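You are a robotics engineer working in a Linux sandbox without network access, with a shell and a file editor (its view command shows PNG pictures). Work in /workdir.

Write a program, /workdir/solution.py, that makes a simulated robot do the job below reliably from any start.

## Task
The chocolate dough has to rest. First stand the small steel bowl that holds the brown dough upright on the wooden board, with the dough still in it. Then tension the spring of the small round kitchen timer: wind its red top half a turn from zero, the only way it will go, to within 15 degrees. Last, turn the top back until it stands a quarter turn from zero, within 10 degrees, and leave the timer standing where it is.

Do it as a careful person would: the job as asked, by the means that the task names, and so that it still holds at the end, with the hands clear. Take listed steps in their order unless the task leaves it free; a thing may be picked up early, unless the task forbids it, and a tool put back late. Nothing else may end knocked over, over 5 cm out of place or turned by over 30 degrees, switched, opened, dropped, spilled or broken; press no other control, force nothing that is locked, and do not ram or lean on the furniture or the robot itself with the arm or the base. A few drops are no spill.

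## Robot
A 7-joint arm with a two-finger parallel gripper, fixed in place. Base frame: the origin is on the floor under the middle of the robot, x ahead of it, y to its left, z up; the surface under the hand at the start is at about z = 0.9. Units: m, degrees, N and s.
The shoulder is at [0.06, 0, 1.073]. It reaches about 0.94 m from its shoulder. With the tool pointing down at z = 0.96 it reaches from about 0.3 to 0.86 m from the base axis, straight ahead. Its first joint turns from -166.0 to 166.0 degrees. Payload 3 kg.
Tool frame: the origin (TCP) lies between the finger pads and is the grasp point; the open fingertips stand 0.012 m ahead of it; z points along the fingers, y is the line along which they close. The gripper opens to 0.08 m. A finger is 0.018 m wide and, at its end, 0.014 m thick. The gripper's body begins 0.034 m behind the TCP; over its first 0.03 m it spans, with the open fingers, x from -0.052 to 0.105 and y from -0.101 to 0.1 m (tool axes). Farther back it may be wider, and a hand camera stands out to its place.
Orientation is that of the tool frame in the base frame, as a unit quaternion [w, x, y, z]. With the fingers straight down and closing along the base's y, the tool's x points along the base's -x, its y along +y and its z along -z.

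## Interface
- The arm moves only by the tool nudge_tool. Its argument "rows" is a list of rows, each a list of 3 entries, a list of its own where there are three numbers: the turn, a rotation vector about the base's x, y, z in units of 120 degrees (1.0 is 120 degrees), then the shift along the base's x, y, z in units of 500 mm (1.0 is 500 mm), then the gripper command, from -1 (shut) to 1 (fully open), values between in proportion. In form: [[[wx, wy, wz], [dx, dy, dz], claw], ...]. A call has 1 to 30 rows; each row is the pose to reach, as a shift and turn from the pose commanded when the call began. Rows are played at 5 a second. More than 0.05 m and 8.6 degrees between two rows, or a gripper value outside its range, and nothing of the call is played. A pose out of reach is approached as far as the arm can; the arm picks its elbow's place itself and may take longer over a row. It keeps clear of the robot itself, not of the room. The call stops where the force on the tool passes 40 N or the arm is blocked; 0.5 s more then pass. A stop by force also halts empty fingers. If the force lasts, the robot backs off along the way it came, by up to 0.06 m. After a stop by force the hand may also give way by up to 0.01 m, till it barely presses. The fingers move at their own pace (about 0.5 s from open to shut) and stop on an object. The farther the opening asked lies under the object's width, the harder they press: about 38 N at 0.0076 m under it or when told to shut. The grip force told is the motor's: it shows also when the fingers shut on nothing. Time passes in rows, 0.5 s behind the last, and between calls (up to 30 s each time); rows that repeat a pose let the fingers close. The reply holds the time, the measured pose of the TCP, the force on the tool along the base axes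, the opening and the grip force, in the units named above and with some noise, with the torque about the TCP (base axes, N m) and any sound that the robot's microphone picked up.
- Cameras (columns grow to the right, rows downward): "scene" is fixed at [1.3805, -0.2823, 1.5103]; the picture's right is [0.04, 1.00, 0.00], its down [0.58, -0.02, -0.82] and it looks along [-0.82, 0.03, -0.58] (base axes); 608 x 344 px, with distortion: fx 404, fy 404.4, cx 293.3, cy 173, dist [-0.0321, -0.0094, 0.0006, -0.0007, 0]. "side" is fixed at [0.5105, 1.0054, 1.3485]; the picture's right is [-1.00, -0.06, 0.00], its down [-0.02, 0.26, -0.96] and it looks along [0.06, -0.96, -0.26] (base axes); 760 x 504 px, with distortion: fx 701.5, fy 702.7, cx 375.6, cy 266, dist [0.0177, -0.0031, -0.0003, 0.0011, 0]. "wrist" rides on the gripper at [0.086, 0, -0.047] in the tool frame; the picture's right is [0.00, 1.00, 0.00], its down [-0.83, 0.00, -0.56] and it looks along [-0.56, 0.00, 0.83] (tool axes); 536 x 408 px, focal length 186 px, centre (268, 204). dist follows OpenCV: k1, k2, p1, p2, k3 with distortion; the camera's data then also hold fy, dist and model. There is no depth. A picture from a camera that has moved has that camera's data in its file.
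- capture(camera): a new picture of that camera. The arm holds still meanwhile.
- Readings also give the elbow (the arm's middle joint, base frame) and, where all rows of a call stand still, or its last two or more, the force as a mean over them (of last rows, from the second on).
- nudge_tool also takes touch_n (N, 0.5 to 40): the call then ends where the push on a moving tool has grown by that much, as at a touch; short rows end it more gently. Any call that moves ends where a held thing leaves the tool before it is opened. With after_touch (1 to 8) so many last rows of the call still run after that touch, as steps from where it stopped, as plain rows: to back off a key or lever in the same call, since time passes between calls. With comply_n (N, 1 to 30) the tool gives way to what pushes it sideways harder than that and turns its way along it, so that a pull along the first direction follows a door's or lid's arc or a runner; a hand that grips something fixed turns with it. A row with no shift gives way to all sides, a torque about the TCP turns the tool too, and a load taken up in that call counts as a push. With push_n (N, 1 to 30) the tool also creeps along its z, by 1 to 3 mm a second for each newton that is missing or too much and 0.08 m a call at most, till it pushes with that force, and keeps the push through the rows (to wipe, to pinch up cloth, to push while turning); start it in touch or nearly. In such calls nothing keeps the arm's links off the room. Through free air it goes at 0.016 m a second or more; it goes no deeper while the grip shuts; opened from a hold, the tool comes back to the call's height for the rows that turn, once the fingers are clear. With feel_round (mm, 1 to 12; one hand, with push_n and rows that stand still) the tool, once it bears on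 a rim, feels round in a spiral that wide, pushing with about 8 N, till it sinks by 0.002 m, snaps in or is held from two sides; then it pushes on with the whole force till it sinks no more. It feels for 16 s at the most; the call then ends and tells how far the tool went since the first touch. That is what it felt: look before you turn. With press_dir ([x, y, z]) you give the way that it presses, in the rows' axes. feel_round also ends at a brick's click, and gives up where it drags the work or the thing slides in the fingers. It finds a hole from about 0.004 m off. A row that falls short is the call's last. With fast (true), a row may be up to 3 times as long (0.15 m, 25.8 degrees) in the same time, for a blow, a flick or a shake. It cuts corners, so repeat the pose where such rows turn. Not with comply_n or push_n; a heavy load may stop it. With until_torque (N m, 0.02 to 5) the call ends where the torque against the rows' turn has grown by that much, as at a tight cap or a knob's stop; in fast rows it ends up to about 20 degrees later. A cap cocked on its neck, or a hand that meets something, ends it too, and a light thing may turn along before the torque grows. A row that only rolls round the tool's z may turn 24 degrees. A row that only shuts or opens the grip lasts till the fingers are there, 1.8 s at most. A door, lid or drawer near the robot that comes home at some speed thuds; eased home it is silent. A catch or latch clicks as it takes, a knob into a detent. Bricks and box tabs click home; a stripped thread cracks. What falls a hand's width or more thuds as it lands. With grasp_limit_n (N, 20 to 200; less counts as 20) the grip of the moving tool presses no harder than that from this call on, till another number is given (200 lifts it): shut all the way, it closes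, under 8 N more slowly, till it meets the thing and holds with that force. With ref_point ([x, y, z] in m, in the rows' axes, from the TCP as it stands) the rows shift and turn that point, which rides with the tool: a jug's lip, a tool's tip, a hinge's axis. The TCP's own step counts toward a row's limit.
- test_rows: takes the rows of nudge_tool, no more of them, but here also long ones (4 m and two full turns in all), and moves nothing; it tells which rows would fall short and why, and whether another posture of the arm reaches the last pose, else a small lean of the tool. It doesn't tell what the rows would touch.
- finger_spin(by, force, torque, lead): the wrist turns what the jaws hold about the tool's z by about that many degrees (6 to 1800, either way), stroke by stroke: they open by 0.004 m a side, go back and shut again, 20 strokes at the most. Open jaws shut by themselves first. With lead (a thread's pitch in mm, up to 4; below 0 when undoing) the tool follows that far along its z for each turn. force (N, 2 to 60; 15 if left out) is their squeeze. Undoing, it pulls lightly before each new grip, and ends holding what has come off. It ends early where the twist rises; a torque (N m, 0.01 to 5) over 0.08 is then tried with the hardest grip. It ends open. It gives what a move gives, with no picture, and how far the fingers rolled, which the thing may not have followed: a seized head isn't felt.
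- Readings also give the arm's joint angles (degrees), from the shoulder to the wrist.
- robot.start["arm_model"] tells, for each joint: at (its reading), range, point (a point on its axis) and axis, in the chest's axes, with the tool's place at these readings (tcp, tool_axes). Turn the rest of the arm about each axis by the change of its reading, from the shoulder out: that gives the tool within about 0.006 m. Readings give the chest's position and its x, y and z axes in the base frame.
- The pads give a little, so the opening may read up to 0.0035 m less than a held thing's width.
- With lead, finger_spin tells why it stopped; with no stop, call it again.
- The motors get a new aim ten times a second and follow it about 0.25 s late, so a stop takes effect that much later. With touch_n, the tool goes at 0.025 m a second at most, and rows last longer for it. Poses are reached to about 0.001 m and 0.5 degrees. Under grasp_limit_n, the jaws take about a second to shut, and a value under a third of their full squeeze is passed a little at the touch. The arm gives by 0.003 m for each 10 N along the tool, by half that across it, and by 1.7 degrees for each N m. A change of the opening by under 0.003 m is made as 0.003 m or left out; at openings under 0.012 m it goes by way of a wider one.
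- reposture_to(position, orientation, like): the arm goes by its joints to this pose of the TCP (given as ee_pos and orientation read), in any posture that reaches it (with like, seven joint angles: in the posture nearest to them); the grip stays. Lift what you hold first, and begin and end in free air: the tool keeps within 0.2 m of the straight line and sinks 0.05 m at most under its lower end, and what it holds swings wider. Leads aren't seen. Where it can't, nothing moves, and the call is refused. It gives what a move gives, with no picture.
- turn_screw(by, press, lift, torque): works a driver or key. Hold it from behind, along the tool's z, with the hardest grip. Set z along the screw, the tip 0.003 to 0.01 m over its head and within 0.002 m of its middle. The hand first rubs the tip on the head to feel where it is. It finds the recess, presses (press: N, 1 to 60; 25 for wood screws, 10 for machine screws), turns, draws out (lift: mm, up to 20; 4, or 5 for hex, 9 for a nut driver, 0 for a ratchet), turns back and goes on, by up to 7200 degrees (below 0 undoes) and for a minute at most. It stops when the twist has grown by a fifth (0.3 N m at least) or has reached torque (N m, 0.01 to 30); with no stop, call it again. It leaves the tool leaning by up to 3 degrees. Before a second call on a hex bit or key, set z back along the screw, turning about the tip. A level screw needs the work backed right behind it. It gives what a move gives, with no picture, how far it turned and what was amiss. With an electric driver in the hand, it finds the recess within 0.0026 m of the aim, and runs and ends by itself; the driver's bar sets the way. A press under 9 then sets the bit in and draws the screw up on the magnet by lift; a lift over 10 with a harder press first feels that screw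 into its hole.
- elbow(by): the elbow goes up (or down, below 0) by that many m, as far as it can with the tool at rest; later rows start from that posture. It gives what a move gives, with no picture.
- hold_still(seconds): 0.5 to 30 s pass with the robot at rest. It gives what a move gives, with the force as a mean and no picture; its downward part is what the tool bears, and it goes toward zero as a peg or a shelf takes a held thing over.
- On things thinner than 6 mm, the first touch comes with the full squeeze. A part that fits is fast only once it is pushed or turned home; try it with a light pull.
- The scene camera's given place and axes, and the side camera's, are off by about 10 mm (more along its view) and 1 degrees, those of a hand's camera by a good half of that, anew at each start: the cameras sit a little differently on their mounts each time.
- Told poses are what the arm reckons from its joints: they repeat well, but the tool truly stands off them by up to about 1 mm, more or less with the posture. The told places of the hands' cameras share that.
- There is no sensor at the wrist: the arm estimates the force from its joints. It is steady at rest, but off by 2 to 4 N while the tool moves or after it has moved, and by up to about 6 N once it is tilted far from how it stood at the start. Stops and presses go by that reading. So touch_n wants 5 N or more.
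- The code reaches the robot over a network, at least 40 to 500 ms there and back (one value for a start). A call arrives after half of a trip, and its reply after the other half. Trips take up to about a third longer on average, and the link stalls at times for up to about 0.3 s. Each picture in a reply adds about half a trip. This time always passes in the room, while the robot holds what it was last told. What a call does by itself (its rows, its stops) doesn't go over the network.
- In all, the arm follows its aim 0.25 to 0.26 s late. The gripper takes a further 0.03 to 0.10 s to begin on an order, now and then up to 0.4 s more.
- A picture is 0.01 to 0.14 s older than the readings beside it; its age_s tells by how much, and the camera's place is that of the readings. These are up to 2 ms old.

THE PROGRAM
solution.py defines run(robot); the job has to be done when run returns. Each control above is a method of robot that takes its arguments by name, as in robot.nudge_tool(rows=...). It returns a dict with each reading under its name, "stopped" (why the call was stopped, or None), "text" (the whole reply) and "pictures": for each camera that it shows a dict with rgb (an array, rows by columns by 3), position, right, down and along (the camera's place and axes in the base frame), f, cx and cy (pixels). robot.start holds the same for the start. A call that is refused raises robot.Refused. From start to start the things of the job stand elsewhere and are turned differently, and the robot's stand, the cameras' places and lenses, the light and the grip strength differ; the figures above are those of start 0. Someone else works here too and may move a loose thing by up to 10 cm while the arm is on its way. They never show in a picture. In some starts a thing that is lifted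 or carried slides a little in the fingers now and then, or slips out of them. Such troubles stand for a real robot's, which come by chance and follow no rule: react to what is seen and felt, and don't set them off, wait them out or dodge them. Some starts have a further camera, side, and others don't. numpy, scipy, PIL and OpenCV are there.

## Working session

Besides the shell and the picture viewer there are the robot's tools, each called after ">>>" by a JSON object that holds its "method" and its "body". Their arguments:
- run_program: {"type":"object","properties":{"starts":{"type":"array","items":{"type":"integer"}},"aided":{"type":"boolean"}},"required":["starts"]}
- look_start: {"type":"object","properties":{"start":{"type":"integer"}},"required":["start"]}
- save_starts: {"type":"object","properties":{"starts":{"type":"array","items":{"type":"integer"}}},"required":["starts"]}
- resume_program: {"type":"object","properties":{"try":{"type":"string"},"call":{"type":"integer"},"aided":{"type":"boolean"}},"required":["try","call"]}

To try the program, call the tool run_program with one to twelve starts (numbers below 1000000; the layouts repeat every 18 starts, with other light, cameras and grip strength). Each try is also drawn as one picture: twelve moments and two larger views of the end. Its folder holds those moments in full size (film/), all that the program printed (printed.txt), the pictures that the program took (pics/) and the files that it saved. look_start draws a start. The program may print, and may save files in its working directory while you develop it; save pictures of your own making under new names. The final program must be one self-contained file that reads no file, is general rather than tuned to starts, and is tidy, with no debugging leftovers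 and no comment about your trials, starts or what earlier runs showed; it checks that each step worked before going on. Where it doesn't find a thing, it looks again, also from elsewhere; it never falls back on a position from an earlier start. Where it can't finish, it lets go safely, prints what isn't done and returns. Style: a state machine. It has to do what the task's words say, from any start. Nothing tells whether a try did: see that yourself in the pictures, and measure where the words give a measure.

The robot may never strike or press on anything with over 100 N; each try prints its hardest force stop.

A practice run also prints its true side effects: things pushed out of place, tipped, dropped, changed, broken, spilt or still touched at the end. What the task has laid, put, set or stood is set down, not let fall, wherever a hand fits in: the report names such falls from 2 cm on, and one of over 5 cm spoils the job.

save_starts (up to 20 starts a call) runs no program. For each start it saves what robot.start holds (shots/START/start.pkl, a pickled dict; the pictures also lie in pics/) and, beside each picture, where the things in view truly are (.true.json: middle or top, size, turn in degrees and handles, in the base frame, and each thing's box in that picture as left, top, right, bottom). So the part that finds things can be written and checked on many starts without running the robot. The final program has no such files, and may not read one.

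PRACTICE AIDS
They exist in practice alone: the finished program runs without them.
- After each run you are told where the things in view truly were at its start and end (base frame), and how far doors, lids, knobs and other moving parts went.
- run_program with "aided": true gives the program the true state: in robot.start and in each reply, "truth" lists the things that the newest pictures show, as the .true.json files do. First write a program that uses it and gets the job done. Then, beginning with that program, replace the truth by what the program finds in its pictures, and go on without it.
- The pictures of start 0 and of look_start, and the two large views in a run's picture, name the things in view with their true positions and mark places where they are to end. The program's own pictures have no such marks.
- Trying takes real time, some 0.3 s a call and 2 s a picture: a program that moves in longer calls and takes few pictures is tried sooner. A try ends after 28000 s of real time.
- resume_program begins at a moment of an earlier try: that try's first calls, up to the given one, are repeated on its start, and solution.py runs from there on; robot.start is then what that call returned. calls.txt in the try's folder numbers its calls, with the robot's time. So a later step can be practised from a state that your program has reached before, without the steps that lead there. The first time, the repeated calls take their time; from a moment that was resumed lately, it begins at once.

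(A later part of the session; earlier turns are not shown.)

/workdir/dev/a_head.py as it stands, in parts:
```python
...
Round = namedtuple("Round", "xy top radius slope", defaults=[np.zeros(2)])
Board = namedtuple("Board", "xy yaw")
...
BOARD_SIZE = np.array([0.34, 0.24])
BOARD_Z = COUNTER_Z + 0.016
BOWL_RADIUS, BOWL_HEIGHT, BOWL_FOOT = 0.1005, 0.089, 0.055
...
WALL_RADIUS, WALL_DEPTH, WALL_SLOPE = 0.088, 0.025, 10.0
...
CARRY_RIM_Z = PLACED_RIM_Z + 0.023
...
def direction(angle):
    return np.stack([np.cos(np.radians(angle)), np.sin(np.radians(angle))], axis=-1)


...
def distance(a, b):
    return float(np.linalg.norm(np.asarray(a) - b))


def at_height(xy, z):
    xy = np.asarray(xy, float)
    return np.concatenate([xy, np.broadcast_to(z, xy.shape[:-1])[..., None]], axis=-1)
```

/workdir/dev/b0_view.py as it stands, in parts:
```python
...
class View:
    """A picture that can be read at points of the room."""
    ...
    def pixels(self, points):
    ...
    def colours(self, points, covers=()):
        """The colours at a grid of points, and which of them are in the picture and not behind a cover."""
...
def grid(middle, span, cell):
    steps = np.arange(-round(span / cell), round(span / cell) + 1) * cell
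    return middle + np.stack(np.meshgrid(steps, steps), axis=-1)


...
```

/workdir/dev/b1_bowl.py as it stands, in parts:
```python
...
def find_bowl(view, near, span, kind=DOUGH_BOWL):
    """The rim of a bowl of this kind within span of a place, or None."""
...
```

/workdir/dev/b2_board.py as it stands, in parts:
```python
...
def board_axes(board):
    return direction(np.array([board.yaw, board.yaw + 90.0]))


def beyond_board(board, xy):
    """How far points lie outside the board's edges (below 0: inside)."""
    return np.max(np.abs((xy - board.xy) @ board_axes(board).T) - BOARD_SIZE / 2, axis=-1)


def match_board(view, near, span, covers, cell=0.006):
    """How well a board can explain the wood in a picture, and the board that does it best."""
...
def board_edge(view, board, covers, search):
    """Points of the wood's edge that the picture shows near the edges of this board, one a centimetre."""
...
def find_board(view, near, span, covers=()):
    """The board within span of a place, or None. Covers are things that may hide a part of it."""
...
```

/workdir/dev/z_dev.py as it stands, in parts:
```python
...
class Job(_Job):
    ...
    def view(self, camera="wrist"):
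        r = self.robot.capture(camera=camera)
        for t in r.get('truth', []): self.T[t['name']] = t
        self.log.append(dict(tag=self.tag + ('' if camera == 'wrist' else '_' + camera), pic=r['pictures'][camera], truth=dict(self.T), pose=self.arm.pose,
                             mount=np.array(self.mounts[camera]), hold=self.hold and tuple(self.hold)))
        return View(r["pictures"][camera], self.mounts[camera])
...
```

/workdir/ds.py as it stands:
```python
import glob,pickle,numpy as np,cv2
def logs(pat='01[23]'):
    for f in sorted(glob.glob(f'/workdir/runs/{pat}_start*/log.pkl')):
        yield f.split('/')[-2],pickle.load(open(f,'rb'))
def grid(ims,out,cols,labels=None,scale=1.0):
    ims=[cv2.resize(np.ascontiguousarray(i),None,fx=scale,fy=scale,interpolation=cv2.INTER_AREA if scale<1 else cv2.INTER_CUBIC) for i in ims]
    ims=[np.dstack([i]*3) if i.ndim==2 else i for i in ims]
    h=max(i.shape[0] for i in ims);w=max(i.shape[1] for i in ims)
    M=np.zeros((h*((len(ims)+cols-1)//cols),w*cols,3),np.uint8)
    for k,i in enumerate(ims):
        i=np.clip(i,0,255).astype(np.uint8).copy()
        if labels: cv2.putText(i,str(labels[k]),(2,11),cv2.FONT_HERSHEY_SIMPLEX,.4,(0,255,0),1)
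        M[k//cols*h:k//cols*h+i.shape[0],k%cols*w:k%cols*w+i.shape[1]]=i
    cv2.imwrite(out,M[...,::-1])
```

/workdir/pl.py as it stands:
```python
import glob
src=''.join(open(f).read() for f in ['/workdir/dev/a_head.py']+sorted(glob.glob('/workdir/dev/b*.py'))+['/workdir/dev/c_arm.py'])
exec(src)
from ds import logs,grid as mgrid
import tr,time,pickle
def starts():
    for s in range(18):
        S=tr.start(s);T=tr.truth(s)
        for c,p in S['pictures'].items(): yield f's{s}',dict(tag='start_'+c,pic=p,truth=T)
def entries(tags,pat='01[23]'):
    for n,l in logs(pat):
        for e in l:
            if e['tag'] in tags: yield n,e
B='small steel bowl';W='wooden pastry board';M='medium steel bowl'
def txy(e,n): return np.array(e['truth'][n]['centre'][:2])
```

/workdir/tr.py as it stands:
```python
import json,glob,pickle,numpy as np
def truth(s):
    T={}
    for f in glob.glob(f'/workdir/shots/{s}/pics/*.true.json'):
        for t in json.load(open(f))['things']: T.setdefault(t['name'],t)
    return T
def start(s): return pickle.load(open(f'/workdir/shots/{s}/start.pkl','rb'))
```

>>> {"method": "run_program", "body": {"starts": [102,104,109,110,111,112,113,114,115,116,117,118]}}

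```text
start 102: the program ran to its end; ended at 225 s after 146 calls; force stops 0; side effects: none; picture: runs/022_start102/film.png
truly, at the start (base frame, m): small steel bowl middle [0.111, 0.868, 0.959], turned 0.0 degrees; wooden pastry board middle [0.024, 0.414, 0.908], turned -178.0 degrees; dial middle [0.517, 0.581, 0.948], turned to 0.0 degrees (shut 0.0, open 355.0); teaspoon middle [-0.22, 0.575, 0.907], turned -6.0 degrees; wooden spoon middle [-0.27, 0.64, 0.908], turned 4.0 degrees; hob plus key middle [-0.145, 0.764, 0.903], slid to -0.0 (shut 0.0, open 0.002); hob minus key middle [-0.185, 0.764, 0.903], slid to -0.0 (shut 0.0, open 0.002); right ring key middle [-0.245, 0.764, 0.903], slid to -0.0 (shut 0.0, open 0.002)
truly, at the end (base frame, m): small steel bowl middle [0.023, 0.417, 0.961], turned -26.0 degrees; wooden pastry board middle [0.024, 0.414, 0.908], turned -178.0 degrees; dial middle [0.519, 0.582, 0.948], turned to 91.1 degrees (shut 0.0, open 355.0); chocolate dough middle [0.018, 0.415, 0.942]
truly, parts that move: dial turns from 0 (shut) to 355 (open) degrees: 0 at the start, 0 to 180.5 on the way, 91.1 at the end; hob plus key slides from 0 (shut) to 2 (open) mm: -0 at the start, -0 to -0 on the way, -0 at the end; hob minus key slides from 0 (shut) to 2 (open) mm: -0 at the start, -0 to -0 on the way, -0 at the end; right ring key slides from 0 (shut) to 2 (open) mm: -0 at the start, -0 to -0 on the way, -0 at the end; middle ring key slides from 0 (shut) to 2 (open) mm: -0 at the start, -0 to -0 on the way, -0 at the end; front left ring key slides from 0 (shut) to 2 (open) mm: -0 at the start, -0 to -0 on the way, -0 at the end
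sW cal sO sB vB ap grasp lift(d25 s1) c(d29 s2) c(d30 s2) c(d30 s2) c(d31 s2) c(d31 s2) c(d30 s2) set_down(z6) let_go vB vT([0, -142, -70]) R(0) lh s(61) s(120) s(181) R(178) lh s(134) s(92) R(92) vB t=224
Done: the bowl stands on the board and the timer at 91 degrees.

start 104: the program ran to its end; ended at 191 s after 116 calls; force stops 0; side effects: none; picture: runs/022_start104/film.png
truly, at the start (base frame, m): small steel bowl middle [0.061, 0.868, 0.959], turned 0.0 degrees; wooden pastry board middle [0.019, 0.466, 0.908], turned 0.0 degrees; dial middle [0.451, 0.499, 0.948], turned to 0.0 degrees (shut 0.0, open 355.0); medium steel bowl middle [0.282, 0.671, 0.952], turned 0.0 degrees; vanilla batter middle [0.286, 0.673, 0.916]; kitchen timer middle [0.451, 0.499, 0.917], turned -160.0 degrees
truly, at the end (base frame, m): small steel bowl middle [0.018, 0.466, 0.961], turned 6.0 degrees; wooden pastry board middle [0.019, 0.466, 0.908], turned 0.0 degrees; dial middle [0.452, 0.499, 0.948], turned to 91.7 degrees (shut 0.0, open 355.0); chocolate dough middle [0.014, 0.46, 0.942]
truly, parts that move: dial turns from 0 (shut) to 355 (open) degrees: 0 at the start, 0 to 182.1 on the way, 91.7 at the end; hob plus key slides from 0 (shut) to 2 (open) mm: -0 at the start, -0 to -0 on the way, -0 at the end; hob minus key slides from 0 (shut) to 2 (open) mm: -0 at the start, -0 to -0 on the way, -0 at the end; right ring key slides from 0 (shut) to 2 (open) mm: -0 at the start, -0 to -0 on the way, -0 at the end; middle ring key slides from 0 (shut) to 2 (open) mm: -0 at the start, -0 to -0 on the way, -0 at the end; front left ring key slides from 0 (shut) to 2 (open) mm: -0 at the start, -0 to -0 on the way, -0 at the end
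sW cal sO sB vB ap grasp lift(d25 s9) c(d24 s11) c(d23 s11) c(d24 s11) c(d24 s11) c(d24 s11) set_down(z2) let_go vB vT([0, -165, 90]) R(0) lh s(182) R(180) lh s(92) R(92) vB t=190
Done: the bowl stands on the board and the timer at 92 degrees.

start 109: the program ran to its end; ended at 235 s after 151 calls; force stops 0; side effects: none; picture: runs/022_start109/film.png
truly, at the start (base frame, m): small steel bowl middle [0.161, 0.818, 0.959], turned 0.0 degrees; wooden pastry board middle [0.068, 0.42, 0.908], turned 90.0 degrees; dial middle [0.353, 0.443, 0.948], turned to 0.0 degrees (shut 0.0, open 355.0); teaspoon middle [-0.176, 0.525, 0.907], turned -6.0 degrees; kitchen timer middle [0.353, 0.443, 0.917], turned 135.0 degrees; wooden spoon middle [-0.22, 0.59, 0.908], turned 4.0 degrees; hob plus key middle [-0.095, 0.714, 0.903], slid to -0.0 (shut 0.0, open 0.002); medium steel bowl middle [0.382, 0.621, 0.952], turned 0.0 degrees; hob minus key middle [-0.135, 0.714, 0.903], slid to -0.0 (shut 0.0, open 0.002); vanilla batter middle [0.386, 0.623, 0.916]; chocolate dough middle [0.157, 0.814, 0.94]; right ring key middle [-0.195, 0.714, 0.903], slid to -0.0 (shut 0.0, open 0.002)
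truly, at the end (base frame, m): small steel bowl middle [0.068, 0.419, 0.961], turned -32.0 degrees; wooden pastry board middle [0.068, 0.42, 0.908], turned 90.0 degrees; dial middle [0.354, 0.443, 0.948], turned to 90.8 degrees (shut 0.0, open 355.0); chocolate dough middle [0.062, 0.418, 0.942]; teaspoon middle [-0.176, 0.525, 0.907], turned -6.0 degrees
truly, parts that move: dial turns from 0 (shut) to 355 (open) degrees: 0 at the start, 0 to 181.8 on the way, 90.8 at the end; hob plus key slides from 0 (shut) to 2 (open) mm: -0 at the start, -0 to -0 on the way, -0 at the end; hob minus key slides from 0 (shut) to 2 (open) mm: -0 at the start, -0 to -0 on the way, -0 at the end; right ring key slides from 0 (shut) to 2 (open) mm: -0 at the start, -0 to -0 on the way, -0 at the end; middle ring key slides from 0 (shut) to 2 (open) mm: -0 at the start, -0 to -0 on the way, -0 at the end; front left ring key slides from 0 (shut) to 2 (open) mm: -0 at the start, -0 to -0 on the way, -0 at the end; back left ring key slides from 0 (shut) to 2 (open) mm: -0 at the start, -0 to -0 on the way, -0 at the end
sW cal sO sB vB ap grasp lift(d25 s13) c(d27 s15) c(d27 s16) c(d27 s16) c(d26 s17) c(d25 s17) set_down(z3) let_go vB vT([-20, -57, 2]) R(0) lh s(45) s(90) s(135) s(181) R(180) lh s(135) s(92) R(92) vB t=235
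Done: the bowl stands on the board and the timer at 91 degrees.

start 110: the program ran to its end; ended at 222 s after 140 calls; force stops 0; side effects: none; picture: runs/022_start110/film.png
truly, at the start (base frame, m): small steel bowl middle [0.868, -0.061, 0.959], turned -90.0 degrees; wooden pastry board middle [0.47, 0.032, 0.908], turned 0.0 degrees; dial middle [0.481, -0.212, 0.948], turned to 0.0 degrees (shut 0.0, open 355.0); teaspoon middle [0.575, 0.276, 0.907], turned -96.0 degrees; wooden spoon middle [0.64, 0.32, 0.908], turned -86.0 degrees
truly, at the end (base frame, m): small steel bowl middle [0.467, 0.035, 0.961], turned -39.0 degrees; wooden pastry board middle [0.47, 0.032, 0.908], turned 0.0 degrees; dial middle [0.482, -0.21, 0.948], turned to 89.7 degrees (shut 0.0, open 355.0); chocolate dough middle [0.462, 0.033, 0.942]; kitchen timer middle [0.482, -0.21, 0.917], turned 107.0 degrees; teaspoon middle [0.575, 0.276, 0.907], turned -96.0 degrees
truly, parts that move: dial turns from 0 (shut) to 355 (open) degrees: 0 at the start, 0 to 182.3 on the way, 89.7 at the end; hob plus key slides from 0 (shut) to 2 (open) mm: -0 at the start, -0 to -0 on the way, -0 at the end; hob minus key slides from 0 (shut) to 2 (open) mm: -0 at the start, -0 to -0 on the way, -0 at the end; right ring key slides from 0 (shut) to 2 (open) mm: -0 at the start, -0 to -0 on the way, -0 at the end; middle ring key slides from 0 (shut) to 2 (open) mm: -0 at the start, -0 to -0 on the way, -0 at the end; front left ring key slides from 0 (shut) to 2 (open) mm: -0 at the start, -0 to -0 on the way, -0 at the end
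sW cal sO sB vB ap grasp lift(d25 s0) c(d26 s0) c(d26 s1) c(d25 s1) c(d25 s1) c(d25 s1) set_down(z2) let_go vB vT([0, -37, 27]) R(0) lh s(60) s(120) s(181) R(179) lh s(134) s(92) R(92) vB t=222
Done: the bowl stands on the board and the timer at 91 degrees.

start 111: the program ran to its end; ended at 228 s after 146 calls; force stops 0; side effects: none; picture: runs/022_start111/film.png
truly, at the start (base frame, m): small steel bowl middle [0.692, 0.536, 0.959], turned -45.0 degrees; wooden pastry board middle [0.268, 0.286, 0.908], turned 40.0 degrees; dial middle [0.604, 0.058, 0.948], turned to 0.0 degrees (shut 0.0, open 355.0); teaspoon middle [0.251, 0.562, 0.907], turned -51.0 degrees; wooden spoon middle [0.261, 0.644, 0.908], turned -41.0 degrees; right ring key middle [0.367, 0.714, 0.903], slid to -0.0 (shut 0.0, open 0.002); hob minus key middle [0.409, 0.671, 0.903], slid to -0.0 (shut 0.0, open 0.002); middle ring key middle [0.338, 0.742, 0.903], slid to -0.0 (shut 0.0, open 0.002); hob plus key middle [0.437, 0.643, 0.903], slid to -0.0 (shut 0.0, open 0.002); front left ring key middle [0.31, 0.77, 0.903], slid to -0.0 (shut 0.0, open 0.002); back left ring key middle [0.282, 0.798, 0.903], slid to -0.0 (shut 0.0, open 0.002); hob power key middle [0.239, 0.841, 0.903], slid to -0.0 (shut 0.0, open 0.002)
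truly, at the end (base frame, m): small steel bowl middle [0.264, 0.283, 0.961], turned 53.0 degrees; wooden pastry board middle [0.268, 0.286, 0.908], turned 40.0 degrees; dial middle [0.604, 0.056, 0.948], turned to 90.5 degrees (shut 0.0, open 355.0); chocolate dough middle [0.267, 0.278, 0.942]
truly, parts that move: dial turns from 0 (shut) to 355 (open) degrees: 0 at the start, 0 to 182.5 on the way, 90.5 at the end; right ring key slides from 0 (shut) to 2 (open) mm: -0 at the start, -0 to -0 on the way, -0 at the end; hob minus key slides from 0 (shut) to 2 (open) mm: -0 at the start, -0 to -0 on the way, -0 at the end; middle ring key slides from 0 (shut) to 2 (open) mm: -0 at the start, -0 to -0 on the way, -0 at the end; hob plus key slides from 0 (shut) to 2 (open) mm: -0 at the start, -0 to -0 on the way, -0 at the end; front left ring key slides from 0 (shut) to 2 (open) mm: -0 at the start, -0 to -0 on the way, -0 at the end; back left ring key slides from 0 (shut) to 2 (open) mm: -0 at the start, -0 to -0 on the way, -0 at the end; hob power key slides from 0 (shut) to 2 (open) mm: -0 at the start, -0 to -0 on the way, -0 at the end
sW cal sO sB vB ap grasp lift(d25 s20) c(d25 s22) c(d26 s23) c(d27 s23) c(d26 s23) c(d26 s23) c(d27 s23) set_down(z5) let_go vB vT([0, -95, -17]) R(0) lh s(60) s(120) s(181) R(180) lh s(136) s(93) R(91) vB t=228
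Done: the bowl stands on the board and the timer at 91 degrees.

start 112: the program ran to its end; ended at 213 s after 140 calls; force stops 0; side effects: none; picture: runs/022_start112/film.png
truly, at the start (base frame, m): small steel bowl middle [0.111, 0.818, 0.959], turned 0.0 degrees; wooden pastry board middle [0.069, 0.476, 0.908], turned 2.0 degrees; dial middle [0.45, 0.433, 0.948], turned to 0.0 degrees (shut 0.0, open 355.0); teaspoon middle [-0.22, 0.525, 0.907], turned -6.0 degrees; wooden spoon middle [-0.27, 0.59, 0.908], turned 4.0 degrees; hob plus key middle [-0.145, 0.714, 0.903], slid to -0.0 (shut 0.0, open 0.002); hob minus key middle [-0.185, 0.714, 0.903], slid to -0.0 (shut 0.0, open 0.002); right ring key middle [-0.245, 0.714, 0.903], slid to -0.0 (shut 0.0, open 0.002); middle ring key middle [-0.285, 0.714, 0.903], slid to -0.0 (shut 0.0, open 0.002)
truly, at the end (base frame, m): small steel bowl middle [0.164, 0.496, 0.961], turned -8.0 degrees; wooden pastry board middle [0.069, 0.476, 0.908], turned 2.0 degrees; dial middle [0.449, 0.433, 0.948], turned to 91.3 degrees (shut 0.0, open 355.0); chocolate dough middle [0.159, 0.492, 0.942]; medium steel bowl middle [0.332, 0.621, 0.952], turned 0.0 degrees; vanilla batter middle [0.336, 0.623, 0.916]
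truly, parts that move: dial turns from 0 (shut) to 355 (open) degrees: 0 at the start, 0 to 180.9 on the way, 91.3 at the end; hob plus key slides from 0 (shut) to 2 (open) mm: -0 at the start, -0 to -0 on the way, -0 at the end; hob minus key slides from 0 (shut) to 2 (open) mm: -0 at the start, -0 to -0 on the way, -0 at the end; right ring key slides from 0 (shut) to 2 (open) mm: -0 at the start, -0 to -0 on the way, -0 at the end; middle ring key slides from 0 (shut) to 2 (open) mm: -0 at the start, -0 to -0 on the way, -0 at the end; front left ring key slides from 0 (shut) to 2 (open) mm: -0 at the start, -0 to -0 on the way, -0 at the end
sW cal sO sB vB ap grasp lift(d25 s2) c(d27 s3) c(d26 s3) c(d26 s4) c(d23 s4) c(d24 s4) c(d23 s4) c(d25 s4) set_down(z2) let_go vB vT([0, -117, -27]) R(0) lh s(60) s(120) s(181) R(178) lh s(92) R(91) vB t=213
Done: the bowl stands on the board and the timer at 90 degrees.

start 113: the program ran to its end; ended at 212 s after 114 calls; force stops 0; side effects: none; picture: runs/022_start113/film.png
truly, at the start (base frame, m): small steel bowl middle [0.692, 0.536, 0.959], turned -45.0 degrees; wooden pastry board middle [0.376, 0.342, 0.908], turned -43.0 degrees; dial middle [0.534, 0.054, 0.948], turned to 0.0 degrees (shut 0.0, open 355.0); teaspoon middle [0.251, 0.562, 0.907], turned -51.0 degrees; kitchen timer middle [0.534, 0.054, 0.917], turned 146.0 degrees
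truly, at the end (base frame, m): small steel bowl middle [0.374, 0.344, 0.961], turned -36.0 degrees; wooden pastry board middle [0.376, 0.342, 0.908], turned -43.0 degrees; dial middle [0.535, 0.053, 0.948], turned to 90.2 degrees (shut 0.0, open 355.0); chocolate dough middle [0.368, 0.343, 0.942]; teaspoon middle [0.251, 0.562, 0.907], turned -51.0 degrees
truly, parts that move: dial turns from 0 (shut) to 355 (open) degrees: 0 at the start, 0 to 182.1 on the way, 90.2 at the end; hob plus key slides from 0 (shut) to 2 (open) mm: -0 at the start, -0 to -0 on the way, -0 at the end; hob minus key slides from 0 (shut) to 2 (open) mm: -0 at the start, -0 to -0 on the way, -0 at the end; right ring key slides from 0 (shut) to 2 (open) mm: -0 at the start, -0 to -0 on the way, -0 at the end; middle ring key slides from 0 (shut) to 2 (open) mm: -0 at the start, -0 to -0 on the way, -0 at the end; front left ring key slides from 0 (shut) to 2 (open) mm: -0 at the start, -0 to -0 on the way, -0 at the end
sW cal sO sB vB ap grasp lift(d25 s0) c(d25 s0) c(d25 s0) c(d26 s0) c(d25 s0) c(d25 s0) set_down(z1) let_go vB vT([0, -165, 90]) R(0) lh s(182) R(179) lh s(92) R(91) vB t=211
Done: the bowl stands on the board and the timer at 91 degrees.

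start 114: the program ran to its end; ended at 227 s after 138 calls; force stops 0; side effects: none; picture: runs/022_start114/film.png
truly, at the start (base frame, m): small steel bowl middle [0.692, 0.536, 0.959], turned -45.0 degrees; wooden pastry board middle [0.218, 0.349, 0.908], turned 48.0 degrees; dial middle [0.604, 0.051, 0.948], turned to 0.0 degrees (shut 0.0, open 355.0); teaspoon middle [0.251, 0.562, 0.907], turned -51.0 degrees; wooden spoon middle [0.262, 0.643, 0.908], turned -41.0 degrees; hob plus key middle [0.438, 0.643, 0.903], slid to -0.0 (shut 0.0, open 0.002); hob minus key middle [0.409, 0.671, 0.903], slid to -0.0 (shut 0.0, open 0.002); chocolate dough middle [0.686, 0.535, 0.94]; right ring key middle [0.367, 0.713, 0.903], slid to -0.0 (shut 0.0, open 0.002); medium steel bowl middle [0.71, 0.24, 0.952], turned -45.0 degrees; vanilla batter middle [0.713, 0.238, 0.916]; middle ring key middle [0.339, 0.742, 0.903], slid to -0.0 (shut 0.0, open 0.002)
truly, at the end (base frame, m): small steel bowl middle [0.213, 0.346, 0.961], turned 45.0 degrees; wooden pastry board middle [0.218, 0.349, 0.908], turned 48.0 degrees; dial middle [0.603, 0.051, 0.948], turned to 90.0 degrees (shut 0.0, open 355.0); chocolate dough middle [0.215, 0.341, 0.942]; teaspoon middle [0.251, 0.562, 0.907], turned -51.0 degrees
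truly, parts that move: dial turns from 0 (shut) to 355 (open) degrees: 0 at the start, 0 to 180.2 on the way, 90 at the end; hob plus key slides from 0 (shut) to 2 (open) mm: -0 at the start, -0 to -0 on the way, -0 at the end; hob minus key slides from 0 (shut) to 2 (open) mm: -0 at the start, -0 to -0 on the way, -0 at the end; right ring key slides from 0 (shut) to 2 (open) mm: -0 at the start, -0 to -0 on the way, -0 at the end; middle ring key slides from 0 (shut) to 2 (open) mm: -0 at the start, -0 to -0 on the way, -0 at the end; front left ring key slides from 0 (shut) to 2 (open) mm: -0 at the start, -0 to -0 on the way, -0 at the end
sW cal sO sB vB ap grasp lift(d25 s15) c(d26 s16) c(d27 s16) c(d28 s16) c(d27 s16) c(d27 s16) c(d27 s16) set_down(z5) let_go vB vT([0, -97, -12]) R(0) lh s(60) s(120) s(181) R(178) lh s(93) R(91) vB t=226
Done: the bowl stands on the board and the timer at 91 degrees.

start 115: the program ran to its end; ended at 199 s after 119 calls; force stops 0; side effects: none; picture: runs/022_start115/film.png
truly, at the start (base frame, m): small steel bowl middle [0.657, 0.571, 0.959], turned -45.0 degrees; wooden pastry board middle [0.172, 0.389, 0.908], turned 52.0 degrees; dial middle [0.44, 0.064, 0.948], turned to 0.0 degrees (shut 0.0, open 355.0); teaspoon middle [0.215, 0.598, 0.907], turned -51.0 degrees; wooden spoon middle [0.226, 0.679, 0.908], turned -41.0 degrees; hob plus key middle [0.402, 0.678, 0.903], slid to -0.0 (shut 0.0, open 0.002); hob minus key middle [0.374, 0.707, 0.903], slid to -0.0 (shut 0.0, open 0.002); right ring key middle [0.331, 0.749, 0.903], slid to -0.0 (shut 0.0, open 0.002); middle ring key middle [0.303, 0.777, 0.903], slid to -0.0 (shut 0.0, open 0.002)
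truly, at the end (base frame, m): small steel bowl middle [0.173, 0.39, 0.961], turned -65.0 degrees; wooden pastry board middle [0.172, 0.389, 0.908], turned 52.0 degrees; dial middle [0.439, 0.065, 0.948], turned to 90.1 degrees (shut 0.0, open 355.0); chocolate dough middle [0.167, 0.391, 0.942]; teaspoon middle [0.215, 0.598, 0.907], turned -51.0 degrees
truly, parts that move: dial turns from 0 (shut) to 355 (open) degrees: 0 at the start, 0 to 182.8 on the way, 90.1 at the end; hob plus key slides from 0 (shut) to 2 (open) mm: -0 at the start, -0 to -0 on the way, -0 at the end; hob minus key slides from 0 (shut) to 2 (open) mm: -0 at the start, -0 to -0 on the way, -0 at the end; right ring key slides from 0 (shut) to 2 (open) mm: -0 at the start, -0 to -0 on the way, -0 at the end; middle ring key slides from 0 (shut) to 2 (open) mm: -0 at the start, -0 to -0 on the way, -0 at the end; front left ring key slides from 0 (shut) to 2 (open) mm: -0 at the start, -0 to -0 on the way, -0 at the end; back left ring key slides from 0 (shut) to 2 (open) mm: -0 at the start, -0 to -0 on the way, -0 at the end
sW cal sO sB vB ap grasp lift(d25 s0) c(d26 s0) c(d27 s0) c(d27 s0) c(d26 s0) c(d24 s0) c(d24 s0) set_down(z1) let_go vB vT([0, -165, 90]) R(0) lh s(182) R(180) lh s(92) R(90) vB t=199
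Done: the bowl stands on the board and the timer at 90 degrees.

start 116: the program ran to its end; ended at 248 s after 116 calls; force stops 0; side effects: none; picture: runs/022_start116/film.png
truly, at the start (base frame, m): small steel bowl middle [0.111, 0.868, 0.959], turned 0.0 degrees; wooden pastry board middle [0.018, 0.47, 0.908], turned 90.0 degrees; dial middle [0.479, 0.349, 0.948], turned to 0.0 degrees (shut 0.0, open 355.0); kitchen timer middle [0.479, 0.349, 0.917], turned 123.0 degrees; medium steel bowl middle [0.332, 0.671, 0.952], turned 0.0 degrees; vanilla batter middle [0.336, 0.673, 0.916]
truly, at the end (base frame, m): small steel bowl middle [0.016, 0.47, 0.961], turned 14.0 degrees; wooden pastry board middle [0.018, 0.47, 0.908], turned 90.0 degrees; dial middle [0.478, 0.35, 0.948], turned to 89.0 degrees (shut 0.0, open 355.0); chocolate dough middle [0.014, 0.465, 0.942]; teaspoon middle [-0.226, 0.575, 0.907], turned -6.0 degrees
truly, parts that move: dial turns from 0 (shut) to 355 (open) degrees: 0 at the start, 0 to 182.2 on the way, 89 at the end; hob plus key slides from 0 (shut) to 2 (open) mm: -0 at the start, -0 to -0 on the way, -0 at the end; hob minus key slides from 0 (shut) to 2 (open) mm: -0 at the start, -0 to -0 on the way, -0 at the end; right ring key slides from 0 (shut) to 2 (open) mm: -0 at the start, -0 to -0 on the way, -0 at the end; middle ring key slides from 0 (shut) to 2 (open) mm: -0 at the start, -0 to -0 on the way, -0 at the end; front left ring key slides from 0 (shut) to 2 (open) mm: -0 at the start, -0 to -0 on the way, -0 at the end; right cupboard door turns from 0 (shut) to 108 (open) degrees: 0 at the start, 0 to 0 on the way, 0 at the end
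sW cal sO sB vB ap grasp lift(d25 s1) c(d25 s1) c(d25 s0) c(d28 s0) c(d28 s0) c(d26 s0) set_down(z1) let_go vB vT([0, -165, 90]) R(0) lh s(182) R(178) lh s(92) R(90) vB t=247
Done: the bowl stands on the board and the timer at 89 degrees.

start 117: the program ran to its end; ended at 201 s after 115 calls; force stops 0; side effects: none; picture: runs/022_start117/film.png
truly, at the start (base frame, m): small steel bowl middle [0.657, 0.571, 0.959], turned -45.0 degrees; wooden pastry board middle [0.309, 0.355, 0.908], turned 45.0 degrees; dial middle [0.448, 0.082, 0.948], turned to 0.0 degrees (shut 0.0, open 355.0); kitchen timer middle [0.448, 0.082, 0.917], turned 12.0 degrees; medium steel bowl middle [0.674, 0.275, 0.952], turned -45.0 degrees; vanilla batter middle [0.678, 0.274, 0.916]; teaspoon middle [0.211, 0.602, 0.907], turned -51.0 degrees; chocolate dough middle [0.651, 0.571, 0.94]
truly, at the end (base frame, m): small steel bowl middle [0.306, 0.357, 0.961], turned -27.0 degrees; wooden pastry board middle [0.309, 0.355, 0.908], turned 45.0 degrees; dial middle [0.451, 0.08, 0.948], turned to 90.7 degrees (shut 0.0, open 355.0); chocolate dough middle [0.3, 0.354, 0.942]; teaspoon middle [0.211, 0.602, 0.907], turned -51.0 degrees
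truly, parts that move: dial turns from 0 (shut) to 355 (open) degrees: 0 at the start, 0 to 182.5 on the way, 90.7 at the end; hob plus key slides from 0 (shut) to 2 (open) mm: -0 at the start, -0 to -0 on the way, -0 at the end; hob minus key slides from 0 (shut) to 2 (open) mm: -0 at the start, -0 to -0 on the way, -0 at the end; right ring key slides from 0 (shut) to 2 (open) mm: -0 at the start, -0 to -0 on the way, -0 at the end; middle ring key slides from 0 (shut) to 2 (open) mm: -0 at the start, -0 to -0 on the way, -0 at the end; front left ring key slides from 0 (shut) to 2 (open) mm: -0 at the start, -0 to -0 on the way, -0 at the end
sW cal sO sB vB ap grasp lift(d25 s0) c(d27 s0) c(d26 s0) c(d26 s0) c(d26 s0) c(d25 s0) set_down(z3) let_go vB vT([0, -165, 90]) R(0) lh s(182) R(180) lh s(92) R(91) vB t=200
Done: the bowl stands on the board and the timer at 91 degrees.

start 118: the program ran to its end; ended at 220 s after 149 calls; force stops 0; side effects: none; picture: runs/022_start118/film.png
truly, at the start (base frame, m): small steel bowl middle [0.061, 0.868, 0.959], turned 0.0 degrees; wooden pastry board middle [-0.008, 0.493, 0.908], turned 10.0 degrees; dial middle [0.237, 0.493, 0.948], turned to 0.0 degrees (shut 0.0, open 355.0); kitchen timer middle [0.237, 0.493, 0.917], turned 71.0 degrees; medium steel bowl middle [0.282, 0.671, 0.952], turned 0.0 degrees; vanilla batter middle [0.286, 0.673, 0.916]
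truly, at the end (base frame, m): small steel bowl middle [-0.012, 0.495, 0.961], turned 9.0 degrees; wooden pastry board middle [-0.008, 0.493, 0.908], turned 10.0 degrees; dial middle [0.237, 0.492, 0.948], turned to 90.9 degrees (shut 0.0, open 355.0); chocolate dough middle [-0.016, 0.489, 0.942]; kitchen timer middle [0.237, 0.492, 0.917], turned 69.0 degrees; teaspoon middle [-0.27, 0.575, 0.907], turned -6.0 degrees
truly, parts that move: dial turns from 0 (shut) to 355 (open) degrees: 0 at the start, 0 to 183.4 on the way, 90.9 at the end; hob plus key slides from 0 (shut) to 2 (open) mm: -0 at the start, -0 to -0 on the way, -0 at the end; hob minus key slides from 0 (shut) to 2 (open) mm: -0 at the start, -0 to -0 on the way, -0 at the end; right ring key slides from 0 (shut) to 2 (open) mm: -0 at the start, -0 to -0 on the way, -0 at the end
sW cal sO sB vB ap grasp lift(d25 s0) c(d25 s0) c(d25 s0) c(d25 s0) c(d11 s0) c(d11 s0) set_down(z-6) let_go vB vT([-15, -35, 25]) R(0) lh s(45) s(90) s(135) s(181) R(181) lh s(135) s(92) R(91) vB t=220
Done: the bowl stands on the board and the timer at 91 degrees.
```

View /workdir/runs/022_start112/film.png

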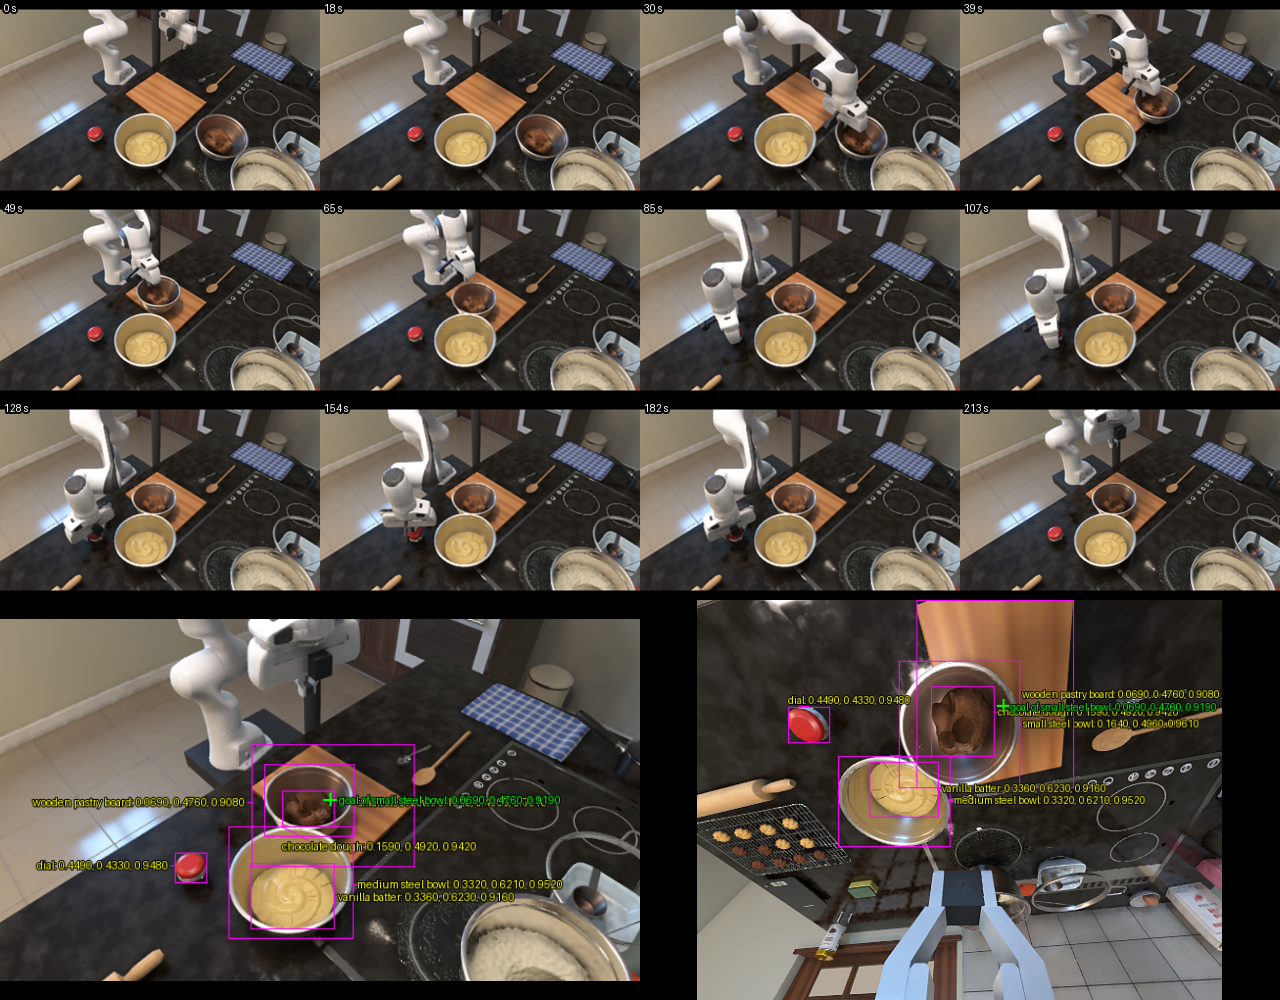

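```bash
cd /workdir && cat > t22.py <<'E'
from pl import *
l=pickle.load(open('runs/022_start112/log.pkl','rb'))
ims=[];labs=[]
b0=Board(np.array([.069,.476]),92.)
for e in l:
    if e['tag'] in('carry_scene','view_bowl','calibrate_scene'):
        v=View(e['pic'],e['mount']); im=np.array(e['pic']['rgb']).copy()
        cov=[]
        if e['hold']: cov=[Round(e['pose'][:2]+WALL_RADIUS*direction(e['hold'][0]),CARRY_RIM_Z,BOWL_RADIUS)]
        elif e['tag']=='view_bowl':
            cov=[find_bowl(v,e['pose'][:2],.3)]
        sc,bm=match_board(v,b0.xy,.15,cov); b=find_board(v,b0.xy,.15,cov)
        print(e['tag'],round(float(sc),2),bm,b,b and len(board_edge(v,b,cov,.01)))
        if b:
            cs=b.xy+(np.array([[1,1],[1,-1],[-1,-1],[-1,1]])*BOARD_SIZE/2)@board_axes(b)
            cv2.polylines(im,[v.pixels(at_height(cs,BOARD_Z)).astype(np.int32)],True,(0,255,0),1)
        ims.append(im); labs.append(e['tag'])
mgrid(ims,'/tmp/a.png',4,labs,.7)
E
python3 t22.py
```

```text
calibrate_scene 0.87 Board(xy=array([0.057, 0.464]), yaw=np.float64(92.0)) Board(xy=array([0.05708134, 0.46617306]), yaw=np.float64(93.34265669621281)) 100
view_bowl 0.36 Board(xy=array([0.063, 0.476]), yaw=np.float64(92.0)) Board(xy=array([0.06434272, 0.47628918]), yaw=np.float64(91.20382341266661)) 45
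carry_scene 0.71 Board(xy=array([0.075, 0.476]), yaw=np.float64(92.0)) Board(xy=array([0.07058196, 0.47661009]), yaw=np.float64(93.0495684158171)) 70
carry_scene 0.6 Board(xy=array([0.075, 0.476]), yaw=np.float64(92.0)) Board(xy=array([0.07342267, 0.47666381]), yaw=np.float64(93.31114150210337)) 61
carry_scene 0.49 Board(xy=array([0.075, 0.476]), yaw=np.float64(92.0)) Board(xy=array([0.07378515, 0.47667329]), yaw=np.float64(93.35509852448617)) 53
carry_scene 0.37 Board(xy=array([0.201, 0.542]), yaw=np.float64(24.0)) None None
carry_scene 0.35 Board(xy=array([0.195, 0.554]), yaw=np.float64(12.0)) Board(xy=array([0.21618779, 0.55711001]), yaw=np.float64(13.81443248579298)) 40
carry_scene 0.26 Board(xy=array([0.195, 0.554]), yaw=np.float64(12.0)) Board(xy=array([0.21624835, 0.55657923]), yaw=np.float64(14.146175352160945)) 40
carry_scene 0.4 Board(xy=array([0.195, 0.554]), yaw=np.float64(12.0)) Board(xy=array([0.2157399 , 0.55644974]), yaw=np.float64(14.015604839750022)) 41
view_bowl 0.46 Board(xy=array([0.069, 0.476]), yaw=np.float64(92.0)) Board(xy=array([0.0682861, 0.4779826]), yaw=np.float64(91.2797413503318)) 49
view_bowl 0.46 Board(xy=array([0.069, 0.476]), yaw=np.float64(92.0)) Board(xy=array([0.06775039, 0.47832809]), yaw=np.float64(91.27847124010594)) 49
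```

View /tmp/a.png

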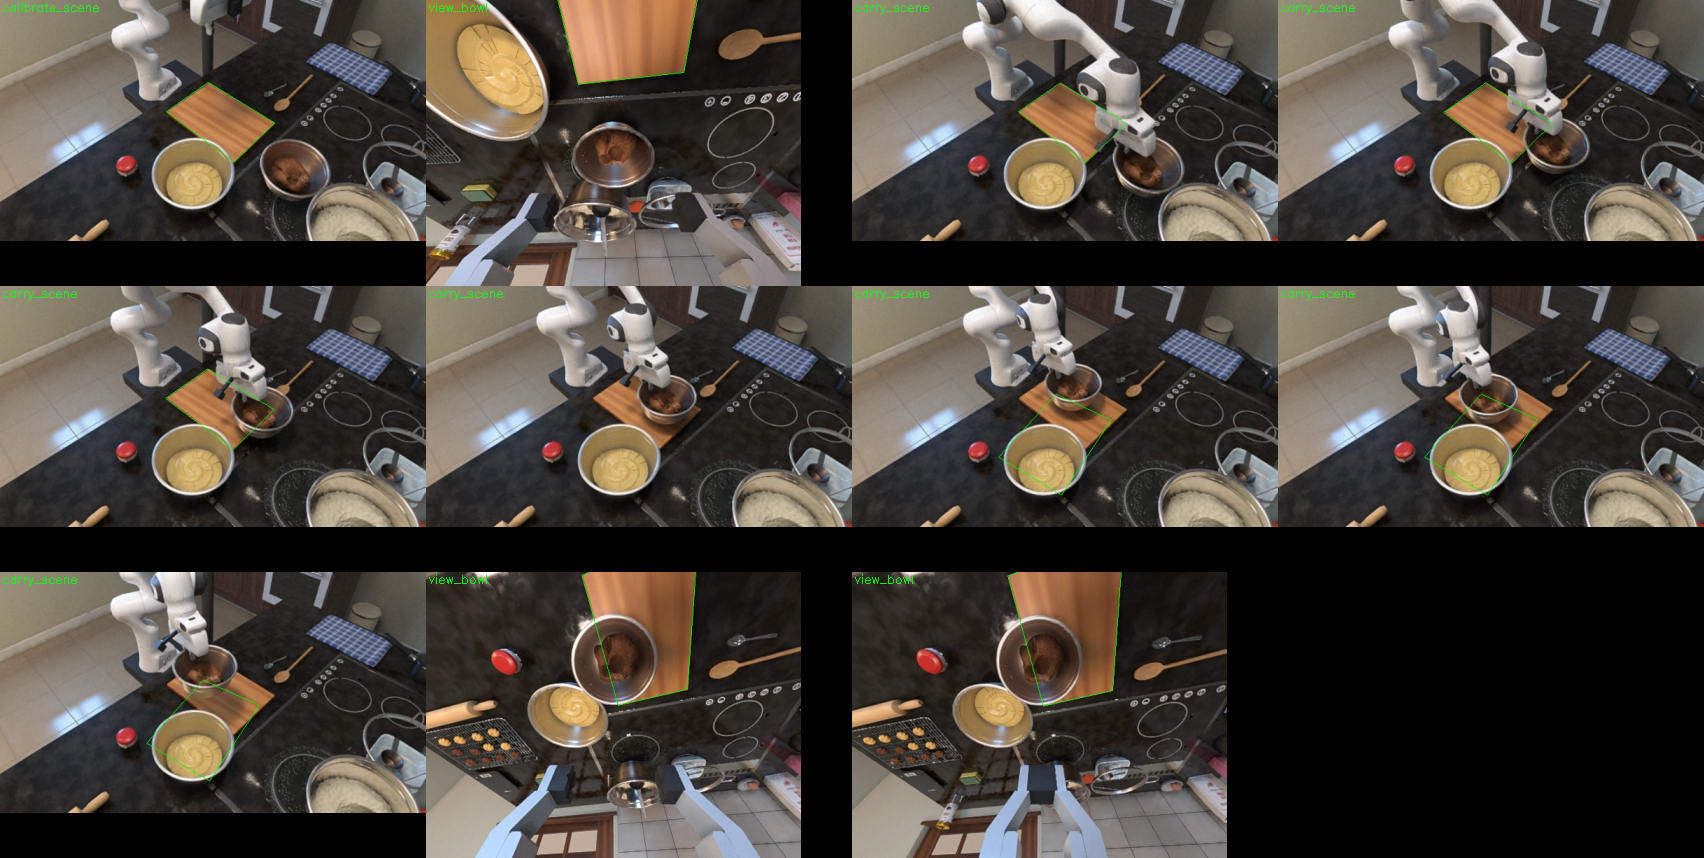

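```bash
cd /workdir && cat > t23.py <<'E'
from pl import *
import tr
from collections import defaultdict
def stats(view,near,span,covers):
    score,board=match_board(view,near,span,covers)
    pts=grid(board.xy,.22,.01); ins=beyond_board(board,pts)<0
    rgb,seen=view.colours(at_height(pts,BOARD_Z),covers); vis=(seen&ins).sum()/ins.sum()
    for search in (0.03, 0.01):
        edge = board_edge(view, board, covers, search)[:, :2]
        if len(edge)<5: return board,score,vis,0,0,0
        fit = least_squares(lambda fit: beyond_board(Board(fit[:2], fit[2]), edge), np.r_[board.xy, board.yaw], loss="cauchy", f_scale=search / 5, x_scale=(1, 1, 300)).x
        board = Board(fit[:2], fit[2])
    m=np.abs(beyond_board(board,edge))
    side=np.argmax(np.abs((edge - board.xy) @ board_axes(board).T) - BOARD_SIZE / 2,axis=1)
    good=m<.004
    return board,score,vis,len(edge),good.sum(),min((good&(side==0)).sum(),(good&(side==1)).sum())
MED={}
def layout(n):
    s=int(n.split('start')[1])%18; T=tr.truth(s); b=np.array(T[B]['centre'][:2]); a=T[B]['yaw']
    m=b+.221*direction(a)-.197*direction(a+90)
    return np.array(T[W]['centre'][:2]),b,m
if __name__=='__main__':
  R=defaultdict(list)
  for n,l in logs('02[0-2]'):
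    w,b,m=layout(n); batter=Round(m,1.004,.119); nv=0
    for e in l:
        if e['tag'] not in ('carry_scene','view_bowl','calibrate'): continue
        v=View(e['pic'],e['mount']); cov=[batter]; tag=e['tag']
        if e['hold']: cov+=[Round(e['pose'][:2]+WALL_RADIUS*direction(e['hold'][0]),CARRY_RIM_Z,BOWL_RADIUS)]
        elif tag=='view_bowl':
            nv+=1
            if nv!=2: continue
            cov+=[find_bowl(v,e['pose'][:2],.3)]
        else: cov=[]
        for name,c in (('',cov),('_nobatter',cov[1:])):
            if name and tag=='calibrate': continue
            r=stats(v,w,.25,c); R[tag+name].append((n,distance(r[0].xy,w),)+r[1:])
  pickle.dump(dict(R),open('/tmp/bstats.pkl','wb'))
  for k,v in R.items():
    a=np.array([x[1:] for x in v]); good=a[:,0]<.025
    a=np.c_[a,a[:,1]/a[:,2]]
    print(k,len(a),'good',good.sum(),' cols err score vis n inl minside norm')
    print(np.percentile(a[good],[0,5,25,50,100],axis=0).round(3))
    print('bad',a[~good].round(2))
E
python3 -c "
import numpy as np; np.set_printoptions(suppress=True,linewidth=150); exec(open('t23.py').read())"
```

```text
calibrate 69 good 69  cols err score vis n inl minside norm
[[  0.001   0.688   0.766  71.     51.     19.      0.688]
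 [  0.002   0.763   0.856  78.4    53.4    22.      0.794]
 [  0.004   0.865   0.946  84.     58.     22.      0.927]
 [  0.005   0.926   1.    106.     83.     22.      0.969]
 [  0.016   1.      1.    108.    108.     44.      1.   ]]
bad []
carry_scene 124 good 120  cols err score vis n inl minside norm
[[  0.      0.095   0.345  18.     11.      1.      0.15 ]
 [  0.      0.194   0.453  46.     38.     15.95    0.313]
 [  0.001   0.399   0.628  64.     54.     22.      0.664]
 [  0.003   0.644   0.901  74.     62.5    22.      0.821]
 [  0.018   0.996   1.    108.    108.     44.      0.996]]
bad [[ 0.24  0.02  0.8   0.    0.    0.    0.02]
 [ 0.09  0.39  0.67 32.   25.    8.    0.57]
 [ 0.07  0.27  0.5  29.   29.   14.    0.54]
 [ 0.07  0.27  0.35 39.   39.   17.    0.77]]
carry_scene_nobatter 124 good 113  cols err score vis n inl minside norm
[[  0.      0.095   0.404  18.     11.      2.      0.235]
 [  0.      0.256   0.474  49.6    39.2    17.      0.361]
 [  0.001   0.469   0.641  67.     54.     22.      0.68 ]
 [  0.002   0.663   0.984  76.     64.     23.      0.853]
 [  0.018   0.996   1.    108.    108.     44.      0.996]]
bad [[ 0.25  0.22  1.   34.   16.    5.    0.22]
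 [ 0.27  0.27  0.95 34.   12.    2.    0.29]
 [ 0.27  0.28  0.9  37.   16.    3.    0.31]
 [ 0.27  0.28  0.97 38.   13.    3.    0.29]
 [ 0.27  0.28  1.   36.   14.    4.    0.28]
 [ 0.09  0.39  0.67 32.   25.    8.    0.57]
 [ 0.2   0.55  0.95 44.   20.    5.    0.58]
 [ 0.2   0.52  0.95 46.   21.    7.    0.54]
 [ 0.2   0.53  0.98 50.   24.    6.    0.54]
 [ 0.2   0.43  0.88 50.   23.    6.    0.5 ]
 [ 0.2   0.54  0.81 51.   23.    5.    0.67]]
view_bowl 23 good 23  cols err score vis n inl minside norm
[[ 0.     0.211  0.283 49.    49.    16.     0.68 ]
 [ 0.     0.219  0.284 72.3   68.5   26.7    0.702]
 [ 0.001  0.266  0.293 78.5   77.    34.     0.867]
 [ 0.001  0.289  0.302 83.    82.    38.     0.942]
 [ 0.002  0.463  0.472 89.    88.    44.     1.109]]
bad []
view_bowl_nobatter 23 good 23  cols err score vis n inl minside norm
[[ 0.     0.211  0.283 49.    49.    16.     0.68 ]
 [ 0.     0.219  0.284 72.3   68.5   26.7    0.702]
 [ 0.001  0.266  0.293 78.5   77.    34.     0.867]
 [ 0.001  0.289  0.302 83.    82.    38.     0.942]
 [ 0.002  0.463  0.472 89.    88.    44.     1.109]]
bad []
```

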